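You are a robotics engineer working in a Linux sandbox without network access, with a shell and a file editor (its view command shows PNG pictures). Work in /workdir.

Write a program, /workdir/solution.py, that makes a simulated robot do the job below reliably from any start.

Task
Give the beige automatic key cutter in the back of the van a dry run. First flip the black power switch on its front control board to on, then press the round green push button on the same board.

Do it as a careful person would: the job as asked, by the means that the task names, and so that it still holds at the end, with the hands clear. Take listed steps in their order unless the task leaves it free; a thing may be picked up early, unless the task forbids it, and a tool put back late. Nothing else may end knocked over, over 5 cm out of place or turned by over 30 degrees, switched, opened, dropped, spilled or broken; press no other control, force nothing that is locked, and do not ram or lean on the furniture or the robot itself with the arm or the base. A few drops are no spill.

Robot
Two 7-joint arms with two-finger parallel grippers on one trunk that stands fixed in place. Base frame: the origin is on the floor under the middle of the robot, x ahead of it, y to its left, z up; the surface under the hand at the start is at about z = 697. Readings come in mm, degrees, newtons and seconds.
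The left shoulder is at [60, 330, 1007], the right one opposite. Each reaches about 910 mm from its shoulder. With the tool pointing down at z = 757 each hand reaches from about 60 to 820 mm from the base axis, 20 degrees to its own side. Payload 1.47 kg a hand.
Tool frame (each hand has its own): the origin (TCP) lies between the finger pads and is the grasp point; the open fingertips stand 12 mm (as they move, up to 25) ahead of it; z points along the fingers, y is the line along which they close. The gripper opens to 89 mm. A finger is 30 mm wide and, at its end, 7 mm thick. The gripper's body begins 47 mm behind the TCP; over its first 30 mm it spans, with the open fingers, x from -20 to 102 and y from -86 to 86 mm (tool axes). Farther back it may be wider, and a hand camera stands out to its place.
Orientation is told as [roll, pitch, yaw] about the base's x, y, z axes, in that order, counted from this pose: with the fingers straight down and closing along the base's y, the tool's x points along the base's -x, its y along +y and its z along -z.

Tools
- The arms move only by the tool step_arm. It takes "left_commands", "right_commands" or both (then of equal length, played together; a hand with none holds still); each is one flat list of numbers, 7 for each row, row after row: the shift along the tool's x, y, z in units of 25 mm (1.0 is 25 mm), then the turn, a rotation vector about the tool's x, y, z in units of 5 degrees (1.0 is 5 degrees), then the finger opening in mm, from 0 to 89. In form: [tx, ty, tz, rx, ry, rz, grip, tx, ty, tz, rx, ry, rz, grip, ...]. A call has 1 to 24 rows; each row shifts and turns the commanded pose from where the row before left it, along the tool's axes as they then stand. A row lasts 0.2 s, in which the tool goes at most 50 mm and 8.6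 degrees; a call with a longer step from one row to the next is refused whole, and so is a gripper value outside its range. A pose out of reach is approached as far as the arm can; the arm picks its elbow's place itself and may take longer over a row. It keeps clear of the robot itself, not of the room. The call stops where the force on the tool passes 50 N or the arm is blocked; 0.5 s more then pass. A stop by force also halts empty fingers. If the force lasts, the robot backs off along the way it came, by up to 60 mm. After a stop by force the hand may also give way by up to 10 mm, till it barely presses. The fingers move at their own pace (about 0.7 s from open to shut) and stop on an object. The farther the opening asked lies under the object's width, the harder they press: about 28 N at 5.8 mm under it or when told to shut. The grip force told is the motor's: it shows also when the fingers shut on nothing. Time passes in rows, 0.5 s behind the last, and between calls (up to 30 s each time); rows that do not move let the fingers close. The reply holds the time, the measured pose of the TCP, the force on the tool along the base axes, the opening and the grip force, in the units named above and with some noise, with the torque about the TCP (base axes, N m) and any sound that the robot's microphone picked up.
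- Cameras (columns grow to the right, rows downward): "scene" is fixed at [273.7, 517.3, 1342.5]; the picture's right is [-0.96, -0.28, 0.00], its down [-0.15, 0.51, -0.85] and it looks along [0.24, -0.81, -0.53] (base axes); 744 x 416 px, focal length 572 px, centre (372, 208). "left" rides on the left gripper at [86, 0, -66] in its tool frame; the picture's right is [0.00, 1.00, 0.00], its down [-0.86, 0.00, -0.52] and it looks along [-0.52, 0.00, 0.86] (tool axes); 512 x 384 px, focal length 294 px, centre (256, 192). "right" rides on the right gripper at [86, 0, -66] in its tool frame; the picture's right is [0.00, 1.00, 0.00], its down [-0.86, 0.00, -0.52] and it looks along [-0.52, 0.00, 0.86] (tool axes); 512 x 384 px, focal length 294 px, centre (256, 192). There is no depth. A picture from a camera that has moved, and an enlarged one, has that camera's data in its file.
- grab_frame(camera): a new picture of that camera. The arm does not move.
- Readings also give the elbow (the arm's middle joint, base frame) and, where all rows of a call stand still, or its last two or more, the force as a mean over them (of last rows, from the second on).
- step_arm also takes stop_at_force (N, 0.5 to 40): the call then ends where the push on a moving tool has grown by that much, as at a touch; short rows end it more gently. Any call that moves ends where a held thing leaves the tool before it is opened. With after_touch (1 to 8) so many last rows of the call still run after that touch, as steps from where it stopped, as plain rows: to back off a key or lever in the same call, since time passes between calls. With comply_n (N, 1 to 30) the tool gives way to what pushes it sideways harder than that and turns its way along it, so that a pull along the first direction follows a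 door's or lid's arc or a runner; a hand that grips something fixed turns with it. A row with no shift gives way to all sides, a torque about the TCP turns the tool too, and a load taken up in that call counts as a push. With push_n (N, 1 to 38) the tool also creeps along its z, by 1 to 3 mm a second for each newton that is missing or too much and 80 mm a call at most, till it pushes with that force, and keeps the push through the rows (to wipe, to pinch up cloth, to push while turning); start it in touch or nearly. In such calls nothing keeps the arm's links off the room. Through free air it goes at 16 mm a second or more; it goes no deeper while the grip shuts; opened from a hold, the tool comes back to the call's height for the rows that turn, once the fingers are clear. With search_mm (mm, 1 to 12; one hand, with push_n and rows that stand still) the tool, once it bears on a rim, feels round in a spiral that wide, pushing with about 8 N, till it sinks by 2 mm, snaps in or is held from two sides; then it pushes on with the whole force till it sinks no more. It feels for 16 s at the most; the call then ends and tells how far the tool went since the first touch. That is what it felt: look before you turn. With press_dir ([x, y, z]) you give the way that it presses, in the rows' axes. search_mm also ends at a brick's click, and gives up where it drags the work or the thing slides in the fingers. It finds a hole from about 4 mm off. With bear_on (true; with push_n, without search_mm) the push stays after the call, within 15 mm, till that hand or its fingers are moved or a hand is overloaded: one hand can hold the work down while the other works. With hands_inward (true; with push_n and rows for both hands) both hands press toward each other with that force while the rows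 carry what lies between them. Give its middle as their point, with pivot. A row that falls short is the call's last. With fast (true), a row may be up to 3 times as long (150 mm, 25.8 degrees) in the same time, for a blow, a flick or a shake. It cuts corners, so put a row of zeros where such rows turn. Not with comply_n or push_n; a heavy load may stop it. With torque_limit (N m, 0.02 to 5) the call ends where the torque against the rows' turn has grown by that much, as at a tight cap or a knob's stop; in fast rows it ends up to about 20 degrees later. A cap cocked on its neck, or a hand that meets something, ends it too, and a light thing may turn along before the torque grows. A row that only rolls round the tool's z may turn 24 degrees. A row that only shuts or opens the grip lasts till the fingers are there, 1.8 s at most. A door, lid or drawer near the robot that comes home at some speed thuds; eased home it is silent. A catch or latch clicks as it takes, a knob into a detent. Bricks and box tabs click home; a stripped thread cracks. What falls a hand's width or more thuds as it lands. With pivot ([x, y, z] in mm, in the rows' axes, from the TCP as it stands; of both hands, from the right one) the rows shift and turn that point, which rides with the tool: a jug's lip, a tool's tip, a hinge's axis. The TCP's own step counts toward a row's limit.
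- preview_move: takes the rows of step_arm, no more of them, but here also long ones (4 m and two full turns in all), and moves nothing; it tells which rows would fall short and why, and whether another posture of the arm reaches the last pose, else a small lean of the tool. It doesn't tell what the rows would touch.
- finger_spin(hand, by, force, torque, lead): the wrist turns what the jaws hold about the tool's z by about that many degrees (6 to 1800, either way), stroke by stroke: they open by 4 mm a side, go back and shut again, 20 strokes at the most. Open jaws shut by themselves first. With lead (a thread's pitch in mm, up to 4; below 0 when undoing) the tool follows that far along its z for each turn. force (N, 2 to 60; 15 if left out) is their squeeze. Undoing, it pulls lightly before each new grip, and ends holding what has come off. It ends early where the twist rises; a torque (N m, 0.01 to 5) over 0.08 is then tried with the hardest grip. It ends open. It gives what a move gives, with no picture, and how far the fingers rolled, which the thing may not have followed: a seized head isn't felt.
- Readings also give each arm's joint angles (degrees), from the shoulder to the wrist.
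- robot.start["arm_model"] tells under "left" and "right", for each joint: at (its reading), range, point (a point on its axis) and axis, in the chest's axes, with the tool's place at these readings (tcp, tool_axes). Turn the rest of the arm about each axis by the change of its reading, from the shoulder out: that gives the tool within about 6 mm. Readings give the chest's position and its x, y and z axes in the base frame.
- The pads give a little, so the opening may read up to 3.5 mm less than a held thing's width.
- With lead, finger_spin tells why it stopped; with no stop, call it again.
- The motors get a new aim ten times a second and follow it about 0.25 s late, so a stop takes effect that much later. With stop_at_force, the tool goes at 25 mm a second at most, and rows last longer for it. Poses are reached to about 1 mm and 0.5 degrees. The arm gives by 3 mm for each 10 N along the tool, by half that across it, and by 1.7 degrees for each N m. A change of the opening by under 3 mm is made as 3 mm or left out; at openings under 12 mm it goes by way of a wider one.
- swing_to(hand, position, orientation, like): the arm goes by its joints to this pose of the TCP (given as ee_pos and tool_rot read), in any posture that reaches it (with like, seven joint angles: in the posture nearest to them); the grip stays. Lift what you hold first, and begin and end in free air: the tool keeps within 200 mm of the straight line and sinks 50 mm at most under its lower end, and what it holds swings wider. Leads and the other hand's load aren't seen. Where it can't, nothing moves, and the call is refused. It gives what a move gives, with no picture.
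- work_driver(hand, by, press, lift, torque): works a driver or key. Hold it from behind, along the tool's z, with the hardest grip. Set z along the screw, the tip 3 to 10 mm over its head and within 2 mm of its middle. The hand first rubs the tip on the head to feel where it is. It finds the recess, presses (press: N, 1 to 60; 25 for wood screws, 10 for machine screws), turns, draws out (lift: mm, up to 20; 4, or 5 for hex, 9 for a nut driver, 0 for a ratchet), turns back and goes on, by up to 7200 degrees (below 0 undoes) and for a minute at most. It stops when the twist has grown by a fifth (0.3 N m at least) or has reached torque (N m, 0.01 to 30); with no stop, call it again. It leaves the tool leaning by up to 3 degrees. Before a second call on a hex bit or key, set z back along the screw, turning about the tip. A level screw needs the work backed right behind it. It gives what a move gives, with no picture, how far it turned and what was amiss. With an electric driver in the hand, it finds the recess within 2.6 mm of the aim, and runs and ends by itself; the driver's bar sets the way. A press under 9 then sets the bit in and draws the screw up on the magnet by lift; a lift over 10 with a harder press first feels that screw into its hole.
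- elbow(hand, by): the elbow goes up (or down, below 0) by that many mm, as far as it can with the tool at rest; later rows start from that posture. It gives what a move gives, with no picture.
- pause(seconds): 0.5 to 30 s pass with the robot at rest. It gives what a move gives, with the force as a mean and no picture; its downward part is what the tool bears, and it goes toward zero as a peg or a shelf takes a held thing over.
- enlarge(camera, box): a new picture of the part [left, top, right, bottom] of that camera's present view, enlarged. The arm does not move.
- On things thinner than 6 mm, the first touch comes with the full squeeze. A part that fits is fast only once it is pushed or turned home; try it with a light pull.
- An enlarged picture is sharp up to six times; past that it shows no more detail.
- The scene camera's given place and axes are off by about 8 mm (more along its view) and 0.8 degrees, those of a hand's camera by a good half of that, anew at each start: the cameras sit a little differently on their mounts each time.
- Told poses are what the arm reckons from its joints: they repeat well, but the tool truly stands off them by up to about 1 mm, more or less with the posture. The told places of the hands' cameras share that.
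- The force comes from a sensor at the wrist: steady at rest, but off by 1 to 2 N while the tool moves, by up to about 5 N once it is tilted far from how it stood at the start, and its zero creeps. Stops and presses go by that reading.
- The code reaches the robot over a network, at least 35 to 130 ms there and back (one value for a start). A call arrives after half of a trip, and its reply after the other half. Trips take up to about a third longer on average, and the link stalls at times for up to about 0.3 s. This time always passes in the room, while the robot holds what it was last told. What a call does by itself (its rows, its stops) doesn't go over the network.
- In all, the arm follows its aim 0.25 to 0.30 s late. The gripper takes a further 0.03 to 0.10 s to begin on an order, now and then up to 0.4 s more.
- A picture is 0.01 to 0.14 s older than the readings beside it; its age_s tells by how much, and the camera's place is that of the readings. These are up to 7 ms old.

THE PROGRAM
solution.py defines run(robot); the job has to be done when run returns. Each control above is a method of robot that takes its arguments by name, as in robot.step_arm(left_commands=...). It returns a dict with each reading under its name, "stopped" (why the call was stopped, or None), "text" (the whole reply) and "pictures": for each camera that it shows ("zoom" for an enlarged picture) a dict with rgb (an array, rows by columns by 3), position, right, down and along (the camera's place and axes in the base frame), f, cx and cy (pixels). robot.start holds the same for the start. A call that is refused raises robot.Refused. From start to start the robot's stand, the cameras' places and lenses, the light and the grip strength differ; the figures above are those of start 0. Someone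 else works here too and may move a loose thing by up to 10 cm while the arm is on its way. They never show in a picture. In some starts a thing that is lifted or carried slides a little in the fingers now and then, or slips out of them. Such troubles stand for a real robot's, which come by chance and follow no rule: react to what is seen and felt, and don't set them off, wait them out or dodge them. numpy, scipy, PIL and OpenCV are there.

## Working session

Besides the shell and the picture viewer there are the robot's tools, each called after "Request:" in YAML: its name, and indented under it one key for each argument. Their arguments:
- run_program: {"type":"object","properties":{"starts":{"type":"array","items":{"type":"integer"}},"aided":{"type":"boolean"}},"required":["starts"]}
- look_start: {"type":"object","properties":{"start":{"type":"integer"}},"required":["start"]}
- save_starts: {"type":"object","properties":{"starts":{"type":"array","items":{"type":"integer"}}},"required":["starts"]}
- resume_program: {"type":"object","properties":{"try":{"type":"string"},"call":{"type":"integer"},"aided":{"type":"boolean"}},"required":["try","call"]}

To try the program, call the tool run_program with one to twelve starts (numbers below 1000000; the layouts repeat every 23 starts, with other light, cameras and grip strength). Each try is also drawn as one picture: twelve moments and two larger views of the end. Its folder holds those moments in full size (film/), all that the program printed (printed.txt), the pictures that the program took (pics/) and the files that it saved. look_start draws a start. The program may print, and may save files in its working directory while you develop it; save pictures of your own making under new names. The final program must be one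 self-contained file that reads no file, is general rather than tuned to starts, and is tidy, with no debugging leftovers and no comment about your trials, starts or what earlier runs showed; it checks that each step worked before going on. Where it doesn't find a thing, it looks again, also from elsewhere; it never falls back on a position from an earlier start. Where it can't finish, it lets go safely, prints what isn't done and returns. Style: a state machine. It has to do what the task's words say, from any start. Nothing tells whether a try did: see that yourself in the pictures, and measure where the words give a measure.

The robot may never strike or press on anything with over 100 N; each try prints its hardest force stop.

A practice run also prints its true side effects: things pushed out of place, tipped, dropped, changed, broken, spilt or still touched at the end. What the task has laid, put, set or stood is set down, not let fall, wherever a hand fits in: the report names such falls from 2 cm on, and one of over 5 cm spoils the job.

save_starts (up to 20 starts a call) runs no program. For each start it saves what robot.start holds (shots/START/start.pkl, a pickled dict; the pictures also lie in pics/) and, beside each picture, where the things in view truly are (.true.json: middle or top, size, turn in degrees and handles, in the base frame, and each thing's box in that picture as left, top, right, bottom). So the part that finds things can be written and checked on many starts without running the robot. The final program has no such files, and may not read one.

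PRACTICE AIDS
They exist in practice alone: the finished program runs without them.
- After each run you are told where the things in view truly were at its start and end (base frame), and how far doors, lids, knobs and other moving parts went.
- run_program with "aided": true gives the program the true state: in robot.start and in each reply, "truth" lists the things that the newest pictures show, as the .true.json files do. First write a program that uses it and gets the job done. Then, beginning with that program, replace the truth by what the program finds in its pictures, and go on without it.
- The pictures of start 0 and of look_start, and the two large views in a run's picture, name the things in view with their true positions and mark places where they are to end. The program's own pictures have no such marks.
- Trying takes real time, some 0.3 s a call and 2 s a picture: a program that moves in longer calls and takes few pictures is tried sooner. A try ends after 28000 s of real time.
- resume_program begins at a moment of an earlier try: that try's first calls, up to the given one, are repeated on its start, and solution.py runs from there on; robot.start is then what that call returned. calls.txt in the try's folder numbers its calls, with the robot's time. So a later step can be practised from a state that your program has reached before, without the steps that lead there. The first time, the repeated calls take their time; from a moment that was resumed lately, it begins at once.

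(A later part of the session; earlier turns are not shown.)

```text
truly, at the end (base frame, mm): automatic key cutter power switch middle [615.0, 47.0, 878.0], turned to 50.0 degrees (shut 0.0, open 50.0); automatic key cutter start button middle [636.0, -42.0, 872.0], slid to -0.0 (shut 0.0, open 2.0); automatic key cutter clamp jaw middle [618.0, -13.0, 776.0], slid to 0.0 (shut 0.0, open 6.0); automatic key cutter clamp knob middle [619.0, -38.0, 768.0], turned to 0.0 degrees (shut 0.0, open 180.0); automatic key cutter carriage middle [603.0, 0.0, 754.0], slid to 0.0 (shut 0.0, open 50.0); automatic key cutter end mill middle [659.0, 10.0, 786.0], turned to 0.0 degrees (shut 0.0, open 360.0); code cutter space crank middle [642.0, -159.0, 729.0], turned to 0.0 degrees (shut 0.0, open 1440.0); automatic key cutter middle [705.0, 5.0, 856.0], turned -88.0 degrees; code cutter depth slide middle [640.0, -233.0, 760.0], slid to 0.0 (shut 0.0, open 12.0); code cutter clamp knob middle [606.0, -253.0, 763.0], turned to 0.0 degrees (shut 0.0, open 180.0); code cutter clamp jaw middle [630.0, -252.0, 771.0], slid to 0.0 (shut 0.0, open 6.0); code cutter cross slide middle [636.0, -241.0, 746.0], slid to 0.0 (shut 0.0, open 17.0); code cutter milling wheel middle [686.0, -261.0, 768.0], turned to 0.0 degrees (shut 0.0, open 360.0); code cutter depth crank middle [576.0, -283.0, 729.0], turned to 0.0 degrees (shut 0.0, open 360.0); code cutter middle [734.0, -269.0, 783.0], turned -88.0 degrees; code cutter motor switch middle [809.0, -327.0, 840.0], turned to -0.0 degrees (shut 0.0, open 50.0)
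truly, parts that move: automatic key cutter power switch turns from 0 (shut) to 50 (open) degrees: -0 at the start, -0 to 50 on the way, 50 at the end; automatic key cutter start button slides from 0 (shut) to 2 (open) mm: -0 at the start, -0 to 0.9 on the way, -0 at the end; code cutter clamp knob turns from 0 (shut) to 180 (open) degrees: 0 at the start, 0 to 0 on the way, 0 at the end; code cutter clamp jaw slides from 0 (shut) to 6 (open) mm: 0 at the start, 0 to 0 on the way, 0 at the end; code cutter depth slide slides from 0 (shut) to 12 (open) mm: 0 at the start, 0 to 0 on the way, 0 at the end; code cutter depth crank turns from 0 (shut) to 360 (open) degrees: 0 at the start, 0 to 0 on the way, 0 at the end; code cutter cross slide slides from 0 (shut) to 17 (open) mm: 0 at the start, 0 to 0 on the way, 0 at the end; code cutter milling wheel turns from 0 (shut) to 360 (open) degrees: 0 at the start, 0 to 0 on the way, 0 at the end
7.    0.1  -1.7] [-1.4, -0.8, -1.4] None [50.0]
FLIP 14 [-18.4  -0.8   0.6] [-1.6, -0.8, -0.6] None [50.0]
FLIP 15 [-18.9  -0.4   2.6] [-1.6, -0.7, -0.9] None [50.0]
FLIP 16 [-19.1  -0.2   5.1] [-1.7, -1.4, -0.9] None [50.0]
go left [535.6  44.1 860.5] [0, -72, 1.8] -> [535.5, 43.9, 859.9] [0.8, -72.1, 0.8] F [-1.7, -1.1, -1.2] J [31.3, 18.6, 14.1, 134.6, -123.5, 58.2, -26.7] el [174.8, 246.1, 1268.0] None []
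go left [518.6  53.6 941.4] [0, -72, 1.8] -> [517.8, 53.9, 940.9] [-0.9, -72.1, 2.7] F [-1.3, -0.5, -0.9] J [30.2, 2.8, 14.7, 139.3, -115.4, 50.3, -35.9] el [109.0, 285.9, 1296.9] None []
go left [521.1 -26.4 941.4] [0, -72, 1.8] -> [522.0, -26.3, 941.1] [1.1, -71.8, 0.8] F [-1.8, -1.0, -1.4] J [34.8, 13.2, 18.4, 126.9, -107.4, 56.7, -42.7] el [144.9, 249.9, 1280.7] None []
go left [554.6 -45.4 867.5] [0, -72, 1.8] -> [554.5, -46.2, 867.1] [-1.2, -72.1, 3.0] F [-1.9, -0.6, -0.9] J [35.9, 28.6, 16.6, 118.5, -115.1, 60.6, -35.6] el [200.1, 210.0, 1240.0] None []
go left [596.6 -44.1 867.5] [0, -72, 1.8] -> [597.5, -43.8, 867.6] [0.5, -72.2, 1.5] F [-1.2, -0.8, -1.2] J [33.7, 32.2, 14.7, 112.3, -117.5, 57.2, -37.9] el [217.9, 208.1, 1227.8] None []
PRESS [1.7 0.1 2. ] [-4.5, 0.0, -0.6] click stopped in row 16 (left hand): the force on the tool changed by as much as was asked; the commanded pose now lies on the row's line, as far along as the tool got
clock: 40.1
left_ee_pos: [606.3, -43.8, 867.5]
left_tool_rot: [0.4, -72.2, 1.5]
left_ft_force: [-4.5, 0.0, -0.6]
left_wrist_torque: [0.04, -0.27, 0.14]
left_width: 0.0
left_gripper_force: 14.7
left_joint angles: [33.3, 33.1, 14.3, 110.8, -118.0, 56.4, -38.3]
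left_elbow: [222.1, 207.9, 1225.0]
right_ee_pos: [350.3, -310.2, 1109.6]
right_tool_rot: [0.0, 0.0, 0.2]
right_ft_force: [-0.2, 0.4, 0.0]
right_wrist_torque: [-0.07, -0.02, 0.0]
right_width: 88.8
right_gripper_force: 0.0
right_joint angles: [63.1, -48.4, -34.1, 123.2, -25.1, 99.0, -145.4]
right_elbow: [0.2, -513.0, 1233.9]
left joints allow a turn about the tool's z of: [140.0, -220.0]
chest position: [-0.1, -0.1, 1007.0]
chest axes: [[1.0, 0.0, 0.0001], [0.0, 1.0, 0.0], [-0.0001, 0.0, 1.0]]
heard: click
stopped in row 16 (left hand): the force on the tool changed by as much as was asked; the commanded pose now lies on the row's line, as far along as the tool got
go left [554.6 -45.4 865.5] [0, -72, 1.8] -> [556.2, -44.9, 865.7] [0.9, -71.8, 0.6] F [-1.9, -0.9, -0.8] J [35.9, 28.5, 16.1, 118.5, -115.5, 59.8, -36.1] el [201.1, 210.1, 1239.9] None []
None

start 10: the program ran to its end; ended at 47 s after 45 calls; force stops 0; side effects: none; picture: runs/005_start10/film.png
truly, at the start (base frame, mm): automatic key cutter power switch middle [565.0, 47.0, 865.0], turned to -0.0 degrees (shut 0.0, open 50.0); automatic key cutter start button middle [586.0, -43.0, 872.0], slid to -0.0 (shut 0.0, open 2.0); decoder case middle [650.0, 400.0, 818.0], turned -84.0 degrees; drill case middle [685.0, 580.0, 920.0], turned -90.0 degrees; code cutter clamp knob middle [556.0, -253.0, 763.0], turned to 0.0 degrees (shut 0.0, open 180.0); code cutter clamp jaw middle [580.0, -252.0, 771.0], slid to 0.0 (shut 0.0, open 6.0); code cutter depth slide middle [590.0, -233.0, 760.0], slid to 0.0 (shut 0.0, open 12.0); automatic key cutter clamp knob middle [569.0, -38.0, 768.0], turned to 0.0 degrees (shut 0.0, open 180.0); code cutter cross slide middle [586.0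, -241.0, 746.0], slid to 0.0 (shut 0.0, open 17.0); automatic key cutter clamp jaw middle [568.0, -13.0, 776.0], slid to 0.0 (shut 0.0, open 6.0); code cutter depth crank middle [526.0, -283.0, 729.0], turned to 0.0 degrees (shut 0.0, open 360.0); automatic key cutter middle [655.0, 5.0, 856.0], turned -88.0 degrees; automatic key cutter end mill middle [609.0, 10.0, 786.0], turned to -0.0 degrees (shut 0.0, open 360.0); code cutter milling wheel middle [636.0, -261.0, 768.0], turned to 0.0 degrees (shut 0.0, open 360.0); parts cup middle [669.0, -466.0, 975.0], turned -90.0 degrees; code cutter space crank middle [592.0, -159.0, 729.0], turned to 0.0 degrees (shut 0.0, open 1440.0)
truly, at the end (base frame, mm): automatic key cutter power switch middle [565.0, 47.0, 878.0], turned to 49.9 degrees (shut 0.0, open 50.0); automatic key cutter start button middle [586.0, -43.0, 872.0], slid to -0.0 (shut 0.0, open 2.0); automatic key cutter clamp jaw middle [568.0, -13.0, 776.0], slid to 0.0 (shut 0.0, open 6.0); automatic key cutter clamp knob middle [569.0, -38.0, 768.0], turned to 0.0 degrees (shut 0.0, open 180.0); automatic key cutter carriage middle [553.0, 0.0, 754.0], slid to 0.0 (shut 0.0, open 50.0); automatic key cutter end mill middle [609.0, 10.0, 786.0], turned to -0.0 degrees (shut 0.0, open 360.0); code cutter space crank middle [592.0, -159.0, 729.0], turned to 0.0 degrees (shut 0.0, open 1440.0); automatic key cutter middle [655.0, 5.0, 856.0], turned -88.0 degrees; code cutter depth slide middle [590.0, -233.0, 760.0], slid to 0.0 (shut 0.0, open 12.0); code cutter clamp knob middle [556.0, -253.0, 763.0], turned to 0.0 degrees (shut 0.0, open 180.0); code cutter clamp jaw middle [580.0, -252.0, 771.0], slid to 0.0 (shut 0.0, open 6.0); code cutter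 cross slide middle [586.0, -241.0, 746.0], slid to 0.0 (shut 0.0, open 17.0); code cutter milling wheel middle [636.0, -261.0, 768.0], turned to 0.0 degrees (shut 0.0, open 360.0); code cutter depth crank middle [526.0, -283.0, 729.0], turned to 0.0 degrees (shut 0.0, open 360.0); code cutter middle [684.0, -269.0, 783.0], turned -88.0 degrees; code cutter motor switch middle [759.0, -327.0, 840.0], turned to -0.0 degrees (shut 0.0, open 50.0)
truly, parts that move: automatic key cutter power switch turns from 0 (shut) to 50 (open) degrees: -0 at the start, -0 to 50 on the way, 49.9 at the end; automatic key cutter start button slides from 0 (shut) to 2 (open) mm: -0 at the start, -0 to 1.1 on the way, -0 at the end; code cutter clamp knob turns from 0 (shut) to 180 (open) degrees: 0 at the start, 0 to 0 on the way, 0 at the end; code cutter clamp jaw slides from 0 (shut) to 6 (open) mm: 0 at the start, 0 to 0 on the way, 0 at the end; code cutter depth slide slides from 0 (shut) to 12 (open) mm: 0 at the start, 0 to 0 on the way, 0 at the end; automatic key cutter clamp knob turns from 0 (shut) to 180 (open) degrees: 0 at the start, 0 to 0 on the way, 0 at the end; code cutter cross slide slides from 0 (shut) to 17 (open) mm: 0 at the start, 0 to 0 on the way, 0 at the end; automatic key cutter clamp jaw slides from 0 (shut) to 6 (open) mm: 0 at the start, 0 to 0 on the way, 0 at the end
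 [50.0]
FLIP 13 [-17.8  -1.1  -3.2] [0.7, 0.8, -0.3] None [50.0]
FLIP 14 [-19.4  -0.2  -1.1] [0.8, 0.9, -0.1] None [50.0]
FLIP 15 [-19.2  -0.2   0.7] [0.6, 1.0, -0.1] None [50.0]
FLIP 16 [-20.1  -0.8   2.5] [0.7, 0.7, -0.2] None [50.0]
go left [485.6  44.1 860.5] [0, -72, 1.8] -> [485.7, 44.1, 861.8] [0.2, -72.0, 1.7] F [0.6, 0.7, -0.2] J [103.6, 23.0, -54.1, 139.4, -112.6, 43.0, -16.7] el [68.0, 181.0, 1264.7] None []
go left [468.6  53.6 941.4] [0, -72, 1.8] -> [468.8, 53.7, 941.4] [0.2, -71.8, 1.6] F [0.9, 0.9, 0.0] J [110.5, -6.1, -58.6, 146.3, -110.9, 58.0, -38.5] el [103.0, 317.8, 1301.0] None []
go left [471.1 -26.4 941.4] [0, -72, 1.8] -> [471.7, -25.3, 941.4] [0.3, -72.0, 1.6] F [0.7, 0.7, -0.1] J [112.5, 14.2, -57.1, 132.6, -97.0, 47.0, -38.7] el [63.0, 220.9, 1284.0] None []
go left [504.6 -45.4 867.5] [0, -72, 1.8] -> [503.7, -47.6, 868.3] [0.2, -72.0, 1.6] F [0.9, 1.0, -0.2] J [100.7, 34.1, -49.4, 123.2, -97.1, 37.3, -27.4] el [63.1, 133.0, 1230.0] None []
go left [546.6 -44.1 867.5] [0, -72, 1.8] -> [547.4, -42.8, 867.0] [0.2, -72.0, 1.6] F [0.5, 0.7, 0.0] J [94.8, 38.6, -50.1, 117.6, -100.1, 32.1, -25.9] el [83.1, 117.8, 1215.1] None []
PRESS [2.2 1.1 1.1] [-2.0, 1.3, 0.7] click stopped in row 15 (left hand): the force on the tool changed by as much as was asked; the commanded pose now lies on the row's line, as far along as the tool got
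clock: 45.2
left_ee_pos: [556.8, -42.8, 866.6]
left_tool_rot: [0.3, -72.0, 1.6]
left_ft_force: [-2.0, 1.3, 0.7]
left_wrist_torque: [0.01, 0.02, -0.04]
left_width: 0.0
left_gripper_force: 21.8
left_joint angles: [93.1, 39.6, -49.7, 116.2, -100.6, 31.4, -25.8]
left_elbow: [87.9, 115.0, 1211.0]
right_ee_pos: [350.2, -309.9, 1110.2]
right_tool_rot: [0.0, 0.0, 0.0]
right_ft_force: [-0.1, -0.1, 0.1]
right_wrist_torque: [0.03, -0.01, -0.01]
right_width: 88.8
right_gripper_force: 0.1
right_joint angles: [68.4, -51.1, -35.8, 122.7, -27.7, 101.0, -141.8]
right_elbow: [14.2, -527.8, 1224.1]
left joints allow a turn about the tool's z of: [150.0, -200.0]
chest position: [-0.2, 0.1, 1007.1]
chest axes: [[1.0, 0.0, 0.0001], [0.0, 1.0, 0.0], [-0.0001, 0.0, 1.0]]
heard: click
stopped in row 15 (left hand): the force on the tool changed by as much as was asked; the commanded pose now lies on the row's line, as far along as the tool got
go left [504.6 -45.4 865.5] [0, -72, 1.8] -> [506.2, -44.9, 865.6] [-1.4, -72.1, 3.1] F [0.9, 0.8, 0.2] J [100.0, 34.4, -49.1, 123.2, -98.3, 37.3, -25.8] el [65.0, 132.1, 1229.1] None []
None

start 11: the program ran to its end; ended at 46 s after 45 calls; force stops 0; side effects: none; picture: runs/005_start11/film.png
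truly, at the start (base frame, mm): automatic key cutter power switch middle [565.0, -3.0, 865.0], turned to -0.0 degrees (shut 0.0, open 50.0); automatic key cutter start button middle [586.0, -93.0, 872.0], slid to -0.0 (shut 0.0, open 2.0); code cutter clamp knob middle [556.0, -303.0, 763.0], turned to 0.0 degrees (shut 0.0, open 180.0); automatic key cutter clamp knob middle [569.0, -88.0, 768.0], turned to 0.0 degrees (shut 0.0, open 180.0); automatic key cutter clamp jaw middle [568.0, -63.0, 776.0], slid to 0.0 (shut 0.0, open 6.0); code cutter clamp jaw middle [580.0, -302.0, 771.0], slid to 0.0 (shut 0.0, open 6.0); code cutter depth slide middle [590.0, -283.0, 760.0], slid to 0.0 (shut 0.0, open 12.0); automatic key cutter carriage middle [553.0, -50.0, 754.0], slid to 0.0 (shut 0.0, open 50.0); code cutter cross slide middle [586.0, -291.0, 746.0], slid to 0.0 (shut 0.0, open 17.0); code cutter space crank middle [592.0, -209.0, 729.0], turned to 0.0 degrees (shut 0.0, open 1440.0); code cutter depth crank middle [526.0, -333.0, 729.0], turned to 0.0 degrees (shut 0.0, open 360.0); automatic key cutter end mill middle [609.0, -40.0, 786.0], turned to -0.0 degrees (shut 0.0, open 360.0); code cutter milling wheel middle [636.0, -311.0, 768.0], turned to 0.0 degrees (shut 0.0, open 360.0); automatic key cutter middle [655.0, -45.0, 856.0], turned -88.0 degrees; decoder case middle [650.0, 350.0, 818.0], turned -84.0 degrees; code cutter middle [684.0, -319.0, 783.0], turned -88.0 degrees
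truly, at the end (base frame, mm): automatic key cutter power switch middle [565.0, -3.0, 878.0], turned to 50.0 degrees (shut 0.0, open 50.0); automatic key cutter start button middle [586.0, -93.0, 872.0], slid to -0.0 (shut 0.0, open 2.0); automatic key cutter clamp jaw middle [568.0, -63.0, 776.0], slid to 0.0 (shut 0.0, open 6.0); automatic key cutter clamp knob middle [569.0, -88.0, 768.0], turned to 0.0 degrees (shut 0.0, open 180.0); automatic key cutter carriage middle [553.0, -50.0, 754.0], slid to 0.0 (shut 0.0, open 50.0); automatic key cutter end mill middle [609.0, -40.0, 786.0], turned to 0.0 degrees (shut 0.0, open 360.0); code cutter space crank middle [592.0, -209.0, 729.0], turned to 0.0 degrees (shut 0.0, open 1440.0); automatic key cutter middle [655.0, -45.0, 856.0], turned -88.0 degrees; code cutter depth slide middle [590.0, -283.0, 760.0], slid to 0.0 (shut 0.0, open 12.0); code cutter clamp knob middle [556.0, -303.0, 763.0], turned to 0.0 degrees (shut 0.0, open 180.0); code cutter clamp jaw middle [580.0, -302.0, 771.0], slid to 0.0 (shut 0.0, open 6.0); code cutter cross slide middle [586.0, -291.0, 746.0], slid to 0.0 (shut 0.0, open 17.0); code cutter milling wheel middle [636.0, -311.0, 768.0], turned to 0.0 degrees (shut 0.0, open 360.0); code cutter depth crank middle [526.0, -333.0, 729.0], turned to 0.0 degrees (shut 0.0, open 360.0); code cutter middle [684.0, -319.0, 783.0], turned -88.0 degrees; code cutter motor switch middle [759.0, -377.0, 840.0], turned to -0.0 degrees (shut 0.0, open 50.0)
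truly, parts that move: automatic key cutter power switch turns from 0 (shut) to 50 (open) degrees: -0 at the start, -0 to 50 on the way, 50 at the end; automatic key cutter start button slides from 0 (shut) to 2 (open) mm: -0 at the start, -0 to 0.7 on the way, -0 at the end; code cutter clamp knob turns from 0 (shut) to 180 (open) degrees: 0 at the start, 0 to 0 on the way, 0 at the end; automatic key cutter clamp knob turns from 0 (shut) to 180 (open) degrees: 0 at the start, 0 to 0 on the way, 0 at the end; automatic key cutter clamp jaw slides from 0 (shut) to 6 (open) mm: 0 at the start, 0 to 0 on the way, 0 at the end; code cutter clamp jaw slides from 0 (shut) to 6 (open) mm: 0 at the start, 0 to 0 on the way, 0 at the end; code cutter depth slide slides from 0 (shut) to 12 (open) mm: 0 at the start, 0 to 0 on the way, 0 at the end; automatic key cutter carriage slides from 0 (shut) to 50 (open) mm: 0 at the start, 0 to 0 on the way, 0 at the end
 None [50.0]
FLIP 13 [-18.3  -0.9  -1.3] [0.9, 0.5, -0.6] None [50.0]
FLIP 14 [-18.5  -0.8   0.8] [0.9, 0.9, -0.3] None [50.0]
FLIP 15 [-19.6  -0.8   3. ] [0.9, 0.3, -0.3] None [50.0]
FLIP 16 [-19.5  -0.9   4.8] [0.9, 0.6, 0.0] None [50.0]
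go left [485.6  -5.9 860.5] [0, -72, 1.8] -> [485.4, -5.6, 860.1] [1.5, -72.0, 0.3] F [0.6, 0.8, 0.1] J [41.3, 19.4, 14.9, 133.7, -112.7, 63.2, -29.3] el [159.9, 224.2, 1267.0] None []
go left [468.6   3.6 941.4] [0, -72, 1.8] -> [467.6, 4.1, 940.8] [0.3, -71.8, 1.4] F [0.9, 0.9, -0.2] J [40.3, 3.7, 16.2, 138.5, -104.6, 57.1, -39.3] el [103.0, 274.0, 1296.0] None []
go left [471.1 -76.4 941.4] [0, -72, 1.8] -> [471.6, -76.7, 942.1] [-1.0, -72.3, 3.1] F [0.9, 0.3, 0.3] J [44.3, 15.7, 19.2, 124.0, -99.9, 64.2, -43.6] el [139.1, 229.0, 1275.9] None []
go left [504.6 -95.4 867.5] [0, -72, 1.8] -> [505.0, -95.3, 867.0] [-0.2, -72.1, 1.7] F [0.8, 0.9, -0.5] J [44.8, 30.1, 16.7, 116.2, -107.7, 65.4, -37.5] el [184.9, 185.2, 1235.0] None []
go left [546.6 -94.1 867.5] [0, -72, 1.8] -> [546.5, -94.0, 868.0] [-0.2, -72.1, 2.2] F [0.9, 0.5, -0.3] J [42.4, 33.0, 14.8, 111.0, -109.8, 62.2, -39.5] el [200.1, 184.1, 1224.9] None []
PRESS [ 1.9 -0.6  1.7] [-2.2, 1.9, 1.0] click stopped in row 17 (left hand): the force on the tool changed by as much as was asked; the commanded pose now lies on the row's line, as far along as the tool got
clock: 44.8
left_ee_pos: [556.5, -94.5, 867.2]
left_tool_rot: [-0.3, -72.2, 2.3]
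left_ft_force: [-2.2, 1.9, 1.0]
left_wrist_torque: [-0.13, 0.15, -0.11]
left_width: 0.0
left_gripper_force: 21.7
left_joint angles: [42.0, 34.0, 14.3, 109.5, -110.4, 61.4, -39.9]
left_elbow: [205.1, 183.2, 1221.0]
right_ee_pos: [349.8, -309.9, 1110.1]
right_tool_rot: [0.0, 0.0, -0.1]
right_ft_force: [0.0, 0.0, 0.2]
right_wrist_torque: [0.0, 0.0, -0.01]
right_width: 88.9
right_gripper_force: 0.0
right_joint angles: [66.5, -50.1, -35.2, 122.9, -26.7, 100.3, -142.9]
right_elbow: [9.1, -523.0, 1228.1]
left joints allow a turn about the tool's z of: [130.0, -220.0]
chest position: [0.0, 0.1, 1006.8]
chest axes: [[1.0, 0.0, 0.0001], [0.0, 1.0, 0.0], [-0.0001, 0.0, 1.0]]
heard: click
stopped in row 17 (left hand): the force on the tool changed by as much as was asked; the commanded pose now lies on the row's line, as far along as the tool got
go left [504.6 -95.4 865.5] [0, -72, 1.8] -> [505.7, -95.2, 866.5] [0.4, -71.7, 1.5] F [1.1, 0.8, -0.6] J [44.9, 30.2, 16.4, 115.8, -107.0, 65.1, -38.1] el [184.9, 184.9, 1234.9] None []
None

start 13: the program ran to its end; ended at 42 s after 45 calls; force stops 0; side effects: none; picture: runs/005_start13/film.png
truly, at the start (base frame, mm): automatic key cutter power switch middle [565.0, 47.0, 865.0], turned to -0.0 degrees (shut 0.0, open 50.0); automatic key cutter start button middle [586.0, -43.0, 872.0], slid to -0.0 (shut 0.0, open 2.0); code cutter clamp knob middle [556.0, -253.0, 763.0], turned to 0.0 degrees (shut 0.0, open 180.0); code cutter clamp jaw middle [580.0, -252.0, 771.0], slid to 0.0 (shut 0.0, open 6.0); code cutter depth slide middle [590.0, -233.0, 760.0], slid to 0.0 (shut 0.0, open 12.0); automatic key cutter clamp knob middle [569.0, -38.0, 768.0], turned to 0.0 degrees (shut 0.0, open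 180.0); automatic key cutter clamp jaw middle [568.0, -13.0, 776.0], slid to 0.0 (shut 0.0, open 6.0); code cutter cross slide middle [586.0, -241.0, 746.0], slid to 0.0 (shut 0.0, open 17.0); code cutter depth crank middle [526.0, -283.0, 729.0], turned to 0.0 degrees (shut 0.0, open 360.0); code cutter space crank middle [592.0, -159.0, 729.0], turned to 0.0 degrees (shut 0.0, open 1440.0); automatic key cutter carriage middle [553.0, 0.0, 754.0], slid to 0.0 (shut 0.0, open 50.0); code cutter milling wheel middle [636.0, -261.0, 768.0], turned to 0.0 degrees (shut 0.0, open 360.0); automatic key cutter end mill middle [609.0, 10.0, 786.0], turned to -0.0 degrees (shut 0.0, open 360.0); automatic key cutter middle [655.0, 5.0, 856.0], turned -88.0 degrees; decoder case middle [650.0, 400.0, 818.0], turned -84.0 degrees; code cutter middle [684.0, -269.0, 783.0], turned -88.0 degrees
truly, at the end (base frame, mm): automatic key cutter power switch middle [565.0, 47.0, 878.0], turned to 49.8 degrees (shut 0.0, open 50.0); automatic key cutter start button middle [586.0, -43.0, 872.0], slid to -0.0 (shut 0.0, open 2.0); automatic key cutter clamp jaw middle [568.0, -13.0, 776.0], slid to 0.0 (shut 0.0, open 6.0); automatic key cutter clamp knob middle [569.0, -38.0, 768.0], turned to 0.0 degrees (shut 0.0, open 180.0); automatic key cutter carriage middle [553.0, 0.0, 754.0], slid to 0.0 (shut 0.0, open 50.0); automatic key cutter end mill middle [609.0, 10.0, 786.0], turned to -0.0 degrees (shut 0.0, open 360.0); code cutter space crank middle [592.0, -159.0, 729.0], turned to 0.0 degrees (shut 0.0, open 1440.0); automatic key cutter middle [655.0, 5.0, 856.0], turned -88.0 degrees; code cutter depth slide middle [590.0, -233.0, 760.0], slid to 0.0 (shut 0.0, open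 12.0); code cutter clamp knob middle [556.0, -253.0, 763.0], turned to 0.0 degrees (shut 0.0, open 180.0); code cutter clamp jaw middle [580.0, -252.0, 771.0], slid to 0.0 (shut 0.0, open 6.0); code cutter cross slide middle [586.0, -241.0, 746.0], slid to 0.0 (shut 0.0, open 17.0); code cutter milling wheel middle [636.0, -261.0, 768.0], turned to 0.0 degrees (shut 0.0, open 360.0); code cutter depth crank middle [526.0, -283.0, 729.0], turned to 0.0 degrees (shut 0.0, open 360.0); code cutter middle [684.0, -269.0, 783.0], turned -88.0 degrees; code cutter motor switch middle [759.0, -327.0, 840.0], turned to -0.0 degrees (shut 0.0, open 50.0)
truly, parts that move: automatic key cutter power switch turns from 0 (shut) to 50 (open) degrees: -0 at the start, -0 to 49.8 on the way, 49.8 at the end; automatic key cutter start button slides from 0 (shut) to 2 (open) mm: -0 at the start, -0 to 1.1 on the way, -0 at the end; code cutter clamp knob turns from 0 (shut) to 180 (open) degrees: 0 at the start, 0 to 0 on the way, 0 at the end; code cutter clamp jaw slides from 0 (shut) to 6 (open) mm: 0 at the start, 0 to 0 on the way, 0 at the end; code cutter depth slide slides from 0 (shut) to 12 (open) mm: 0 at the start, 0 to 0 on the way, 0 at the end; automatic key cutter clamp knob turns from 0 (shut) to 180 (open) degrees: 0 at the start, 0 to 0 on the way, 0 at the end; automatic key cutter clamp jaw slides from 0 (shut) to 6 (open) mm: 0 at the start, 0 to 0 on the way, 0 at the end; code cutter cross slide slides from 0 (shut) to 17 (open) mm: 0 at the start, 0 to 0 on the way, 0 at the end
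   -0.7  -1.4] [-1.2, -1.0, -1.8] None [49.8]
FLIP 14 [-19.1  -0.8   0.3] [-1.4, -1.0, -1.6] None [49.8]
FLIP 15 [-19.1  -0.7   2.6] [-1.1, -1.1, -1.6] None [49.8]
FLIP 16 [-19.9  -1.5   4.4] [-1.2, -1.2, -1.4] None [49.8]
go left [485.6  44.1 860.5] [0, -72, 1.8] -> [485.1, 45.2, 860.4] [0.2, -72.2, 1.6] F [-1.2, -1.2, -1.4] J [34.7, 14.1, 16.6, 141.6, -118.3, 61.9, -25.0] el [149.9, 249.1, 1278.9] None []
go left [468.6  53.6 941.4] [0, -72, 1.8] -> [468.5, 53.3, 940.9] [-0.1, -71.7, 1.8] F [-1.6, -1.0, -1.6] J [33.8, -3.2, 17.1, 145.9, -109.4, 52.5, -36.4] el [79.0, 297.9, 1302.0] None []
go left [471.1 -26.4 941.4] [0, -72, 1.8] -> [471.5, -26.3, 941.7] [0.4, -72.3, 1.5] F [-1.3, -1.2, -1.7] J [38.0, 8.6, 21.3, 133.1, -103.0, 60.6, -41.0] el [121.1, 258.1, 1289.0] None []
go left [504.6 -45.4 867.5] [0, -72, 1.8] -> [504.9, -46.3, 867.8] [-0.3, -71.9, 2.3] F [-0.9, -1.2, -1.4] J [38.5, 24.6, 19.2, 124.9, -111.0, 64.4, -34.2] el [180.0, 212.0, 1252.9] None []
go left [546.6 -44.1 867.5] [0, -72, 1.8] -> [546.3, -43.6, 867.0] [0.0, -71.8, 1.5] F [-1.3, -0.8, -1.5] J [35.9, 27.4, 17.0, 120.2, -114.9, 60.6, -35.5] el [196.0, 212.0, 1244.0] None []
PRESS [1.8 0.2 1.7] [-4.2, -0.4, -0.6] click stopped in row 16 (left hand): the force on the tool changed by as much as was asked; the commanded pose now lies on the row's line, as far along as the tool got
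clock: 41.1
left_ee_pos: [556.4, -43.7, 867.2]
left_tool_rot: [-0.1, -71.8, 1.6]
left_ft_force: [-4.2, -0.4, -0.6]
left_wrist_torque: [0.06, -0.35, 0.17]
left_width: 0.0
left_gripper_force: 22.3
left_joint angles: [35.4, 28.3, 16.5, 118.7, -115.6, 59.7, -35.9]
left_elbow: [201.0, 212.2, 1241.2]
right_ee_pos: [349.9, -310.3, 1109.7]
right_tool_rot: [0.0, 0.0, 0.0]
right_ft_force: [0.2, 0.2, 0.5]
right_wrist_torque: [-0.04, 0.03, 0.01]
right_width: 88.8
right_gripper_force: 0.1
right_joint angles: [66.2, -50.1, -35.2, 123.0, -26.7, 100.1, -143.2]
right_elbow: [7.9, -522.9, 1228.0]
left joints allow a turn about the tool's z of: [140.0, -260.0]
chest position: [-0.1, 0.1, 1007.1]
chest axes: [[1.0, 0.0, 0.0001], [0.0, 1.0, 0.0], [-0.0001, 0.0, 1.0]]
heard: click
stopped in row 16 (left hand): the force on the tool changed by as much as was asked; the commanded pose now lies on the row's line, as far along as the tool got
go left [504.6 -45.4 865.5] [0, -72, 1.8] -> [505.9, -45.1, 865.4] [-0.2, -72.2, 2.1] F [-1.2, -0.9, -1.2] J [38.8, 25.0, 18.8, 125.0, -111.6, 64.7, -33.6] el [180.9, 210.9, 1252.0] None []
None

start 18: the program ran to its end; ended at 43 s after 45 calls; force stops 0; side effects: none; picture: runs/005_start18/film.png
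truly, at the start (base frame, mm): automatic key cutter power switch middle [565.0, -3.0, 865.0], turned to -0.0 degrees (shut 0.0, open 50.0); automatic key cutter start button middle [586.0, -93.0, 872.0], slid to -0.0 (shut 0.0, open 2.0); automatic key cutter clamp knob middle [569.0, -88.0, 768.0], turned to 0.0 degrees (shut 0.0, open 180.0); automatic key cutter clamp jaw middle [568.0, -63.0, 776.0], slid to 0.0 (shut 0.0, open 6.0); code cutter clamp knob middle [556.0, -303.0, 763.0], turned to 0.0 degrees (shut 0.0, open 180.0); code cutter clamp jaw middle [580.0, -302.0, 771.0], slid to 0.0 (shut 0.0, open 6.0); code cutter depth slide middle [590.0, -283.0, 760.0], slid to 0.0 (shut 0.0, open 12.0); automatic key cutter carriage middle [553.0, -50.0, 754.0], slid to 0.0 (shut 0.0, open 50.0); automatic key cutter end mill middle [609.0, -40.0, 786.0], turned to -0.0 degrees (shut 0.0, open 360.0); code cutter cross slide middle [586.0, -291.0, 746.0], slid to 0.0 (shut 0.0, open 17.0); decoder case middle [650.0, 350.0, 818.0], turned -84.0 degrees; code cutter space crank middle [592.0, -209.0, 729.0], turned to 0.0 degrees (shut 0.0, open 1440.0); code cutter depth crank middle [526.0, -333.0, 729.0], turned to 0.0 degrees (shut 0.0, open 360.0); code cutter milling wheel middle [636.0, -311.0, 768.0], turned to 0.0 degrees (shut 0.0, open 360.0); automatic key cutter middle [655.0, -45.0, 856.0], turned -88.0 degrees; code cutter middle [684.0, -319.0, 783.0], turned -88.0 degrees
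truly, at the end (base frame, mm): automatic key cutter power switch middle [565.0, -3.0, 878.0], turned to 49.9 degrees (shut 0.0, open 50.0); automatic key cutter start button middle [586.0, -93.0, 872.0], slid to -0.0 (shut 0.0, open 2.0); automatic key cutter clamp jaw middle [568.0, -63.0, 776.0], slid to 0.0 (shut 0.0, open 6.0); automatic key cutter clamp knob middle [569.0, -88.0, 768.0], turned to 0.0 degrees (shut 0.0, open 180.0); automatic key cutter carriage middle [553.0, -50.0, 754.0], slid to 0.0 (shut 0.0, open 50.0); automatic key cutter end mill middle [609.0, -40.0, 786.0], turned to -0.0 degrees (shut 0.0, open 360.0); code cutter space crank middle [592.0, -209.0, 729.0], turned to 0.0 degrees (shut 0.0, open 1440.0); automatic key cutter middle [655.0, -45.0, 856.0], turned -88.0 degrees; code cutter depth slide middle [590.0, -283.0, 760.0], slid to 0.0 (shut 0.0, open 12.0); code cutter clamp knob middle [556.0, -303.0, 763.0], turned to 0.0 degrees (shut 0.0, open 180.0); code cutter clamp jaw middle [580.0, -302.0, 771.0], slid to 0.0 (shut 0.0, open 6.0); code cutter cross slide middle [586.0, -291.0, 746.0], slid to 0.0 (shut 0.0, open 17.0); code cutter milling wheel middle [636.0, -311.0, 768.0], turned to 0.0 degrees (shut 0.0, open 360.0); code cutter depth crank middle [526.0, -333.0, 729.0], turned to 0.0 degrees (shut 0.0, open 360.0); code cutter middle [684.0, -319.0, 783.0], turned -88.0 degrees; code cutter motor switch middle [759.0, -377.0, 840.0], turned to -0.0 degrees (shut 0.0, open 50.0)
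truly, parts that move: automatic key cutter power switch turns from 0 (shut) to 50 (open) degrees: -0 at the start, -0 to 49.9 on the way, 49.9 at the end; automatic key cutter start button slides from 0 (shut) to 2 (open) mm: -0 at the start, -0 to 0.9 on the way, -0 at the end; automatic key cutter clamp knob turns from 0 (shut) to 180 (open) degrees: 0 at the start, 0 to 0 on the way, 0 at the end; automatic key cutter clamp jaw slides from 0 (shut) to 6 (open) mm: 0 at the start, 0 to 0 on the way, 0 at the end; code cutter clamp knob turns from 0 (shut) to 180 (open) degrees: 0 at the start, 0 to 0 on the way, 0 at the end; code cutter clamp jaw slides from 0 (shut) to 6 (open) mm: 0 at the start, 0 to 0 on the way, 0 at the end; code cutter depth slide slides from 0 (shut) to 12 (open) mm: 0 at the start, 0 to 0 on the way, 0 at the end; automatic key cutter carriage slides from 0 (shut) to 50 (open) mm: 0 at the start, 0 to 0 on the way, 0 at the end
-17.6  -0.5  -2.2] [0.1, -0.4, -1.1] None [49.9]
FLIP 14 [-19.   -0.6  -1.3] [0.1, -0.3, -0.8] None [49.9]
FLIP 15 [-18.8  -0.8   0.7] [0.0, -0.6, -0.9] None [49.9]
FLIP 16 [-19.9  -0.9   3.7] [0.0, -0.6, -0.9] None [49.9]
go left [485.6  -5.9 860.5] [0, -72, 1.8] -> [485.8, -4.9, 860.6] [0.3, -72.2, 1.7] F [-0.2, -0.5, -1.0] J [41.0, 19.4, 15.3, 133.7, -112.8, 63.6, -28.8] el [160.9, 224.0, 1266.1] None []
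go left [468.6   3.6 941.4] [0, -72, 1.8] -> [468.6, 3.2, 941.2] [0.3, -71.7, 1.1] F [0.1, -0.4, -1.1] J [39.8, 3.6, 16.4, 138.4, -104.8, 56.7, -39.4] el [103.0, 275.0, 1296.1] None []
go left [471.1 -76.4 941.4] [0, -72, 1.8] -> [471.9, -76.7, 941.8] [0.7, -72.2, 1.4] F [-0.1, -0.2, -1.0] J [44.0, 15.7, 19.5, 124.1, -99.9, 64.1, -44.2] el [139.0, 229.0, 1276.1] None []
go left [504.6 -95.4 867.5] [0, -72, 1.8] -> [504.2, -95.1, 867.3] [-0.8, -72.2, 2.3] F [-0.1, -0.3, -1.0] J [44.6, 30.0, 17.0, 116.4, -107.8, 65.6, -37.2] el [184.9, 186.0, 1236.1] None []
go left [546.6 -94.1 867.5] [0, -72, 1.8] -> [546.7, -93.9, 867.3] [0.1, -71.8, 1.7] F [-0.3, -0.4, -1.1] J [42.0, 33.0, 15.1, 111.0, -109.8, 61.9, -39.8] el [200.9, 184.9, 1225.0] None []
PRESS [ 2.  -0.4  1.3] [-2.8, 0.6, -0.1] click stopped in row 16 (left hand): the force on the tool changed by as much as was asked; the commanded pose now lies on the row's line, as far along as the tool got
clock: 41.7
left_ee_pos: [556.6, -94.3, 866.8]
left_tool_rot: [0.1, -71.8, 1.8]
left_ft_force: [-2.8, 0.6, -0.1]
left_wrist_torque: [-0.01, -0.23, 0.09]
left_width: 0.0
left_gripper_force: 21.8
left_joint angles: [41.5, 33.9, 14.6, 109.6, -110.4, 61.1, -40.1]
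left_elbow: [205.0, 183.9, 1221.8]
right_ee_pos: [349.9, -309.5, 1110.0]
right_tool_rot: [0.0, -0.1, -0.1]
right_ft_force: [0.2, -0.2, -0.1]
right_wrist_torque: [0.04, 0.03, 0.01]
right_width: 89.0
right_gripper_force: 0.2
right_joint angles: [67.4, -50.7, -35.5, 123.0, -27.3, 100.5, -142.2]
right_elbow: [12.0, -526.1, 1226.0]
left joints allow a turn about the tool's z of: [130.0, -220.0]
chest position: [-0.3, 0.0, 1007.2]
chest axes: [[1.0, 0.0, 0.0001], [0.0, 1.0, 0.0], [-0.0001, 0.0, 1.0]]
heard: click
stopped in row 16 (left hand): the force on the tool changed by as much as was asked; the commanded pose now lies on the row's line, as far along as the tool got
go left [504.6 -95.4 865.5] [0, -72, 1.8] -> [505.7, -94.9, 865.9] [0.1, -71.8, 1.8] F [0.0, -0.6, -1.3] J [44.7, 30.3, 16.7, 115.9, -107.3, 65.3, -37.8] el [185.0, 184.9, 1235.0] None []
None
```

```bash
cd /workdir; for s in 1 3 10; do echo $s; grep FLIP runs/005_start$s/printed.txt | sed -n '5,13p'; done; ls runs/005_start1; cat > dev/show.py <<'E'
import pickle,sys,numpy as np,cv2
from PIL import Image
names=sys.argv[2].split(','); sc=float(sys.argv[3]); ss=sys.argv[4:]
rows=[]
for s in ss:
    D=pickle.load(open(f'runs/005_start{s}/data.pkl','rb'))
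    rows.append(np.hstack([cv2.resize(D[n]['rgb'],(int(512*sc),int(384*sc)),interpolation=cv2.INTER_AREA) for n in names]))
Image.fromarray(np.vstack(rows)).save(sys.argv[1])
E
python3 dev/show.py dev/t.png s1,m1,m2,c0z,c20z,o1 0.6 1 2 3 4 5 9
```

```text
1
FLIP 4 [-12.1  -0.5 -20.3] [-0.3, 0.1, 0.2] None [-0.0]
FLIP 5 [-12.1  -0.6 -18.8] [-0.5, -0.1, -0.2] None [0.3]
FLIP 6 [-13.7  -0.6 -17.2] [-2.6, -0.8, -0.3] None [3.1]
FLIP 7 [-14.8  -0.7 -14.6] [-3.5, 0.4, -4.9] None [9.2]
FLIP 8 [-15.5  -0.6 -12.3] [-4.2, 0.1, -4.6] None [14.0]
FLIP 9 [-15.5  -0.8  -9.6] [-3.4, -0.1, -3.8] None [20.4]
FLIP 10 [-16.5  -0.2  -9.5] [-0.3, 0.0, 0.0] click [50.0]
FLIP 11 [-16.3  -0.2  -5.8] [-0.7, 0.0, -0.1] None [50.0]
FLIP 12 [-17.5  -0.6  -4.8] [-0.3, -0.1, -0.1] None [50.0]
3
FLIP 4 [-12.3  -0.1 -20.5] [-1.8, -0.3, -2.2] None [-0.0]
FLIP 5 [-12.2   0.1 -18.5] [-1.8, -0.2, -2.1] None [0.0]
FLIP 6 [-13.5   0.4 -17.3] [-3.7, 0.4, -4.1] None [0.9]
FLIP 7 [-14.4   0.4 -15.5] [-3.9, 1.7, -8.2] None [5.0]
FLIP 8 [-15.6   0.2 -12.9] [-4.6, 2.0, -7.5] None [11.0]
FLIP 9 [-16.2   0.3 -10.9] [-4.9, 1.3, -7.4] None [15.1]
FLIP 10 [-16.7   0.2  -8.6] [-5.2, 1.2, -7.0] None [20.1]
FLIP 11 [-17.3  -0.6  -7.5] [-1.7, -0.3, -1.8] click [49.9]
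FLIP 12 [-17.2  -0.4  -4.5] [-1.8, -0.3, -2.1] None [49.9]
10
FLIP 4 [-11.1   0.1 -21. ] [0.8, 0.5, 0.1] None [-0.0]
FLIP 5 [-12.2  -0.3 -19. ] [0.8, 0.5, -0.1] None [-0.0]
FLIP 6 [-13.2  -0.5 -17.1] [0.2, 0.2, -1.5] None [1.1]
FLIP 7 [-14.1  -0.7 -14.8] [-1.6, 0.2, -4.8] None [6.0]
FLIP 8 [-14.9  -0.9 -13. ] [-2.8, 0.8, -4.4] None [10.4]
FLIP 9 [-15.7  -0.8 -10.7] [-2.9, 0.6, -4.2] None [15.5]
FLIP 10 [-15.9  -0.8  -8.1] [-2.4, 1.0, -3.4] None [21.9]
FLIP 11 [-17.   -0.2  -6.6] [0.8, 0.6, -0.2] click [50.0]
FLIP 12 [-17.6  -0.6  -5.3] [0.9, 0.5, 0.2] None [50.0]
calls.txt
data.pkl
film
film.png
pics
printed.txt
solution.py
```

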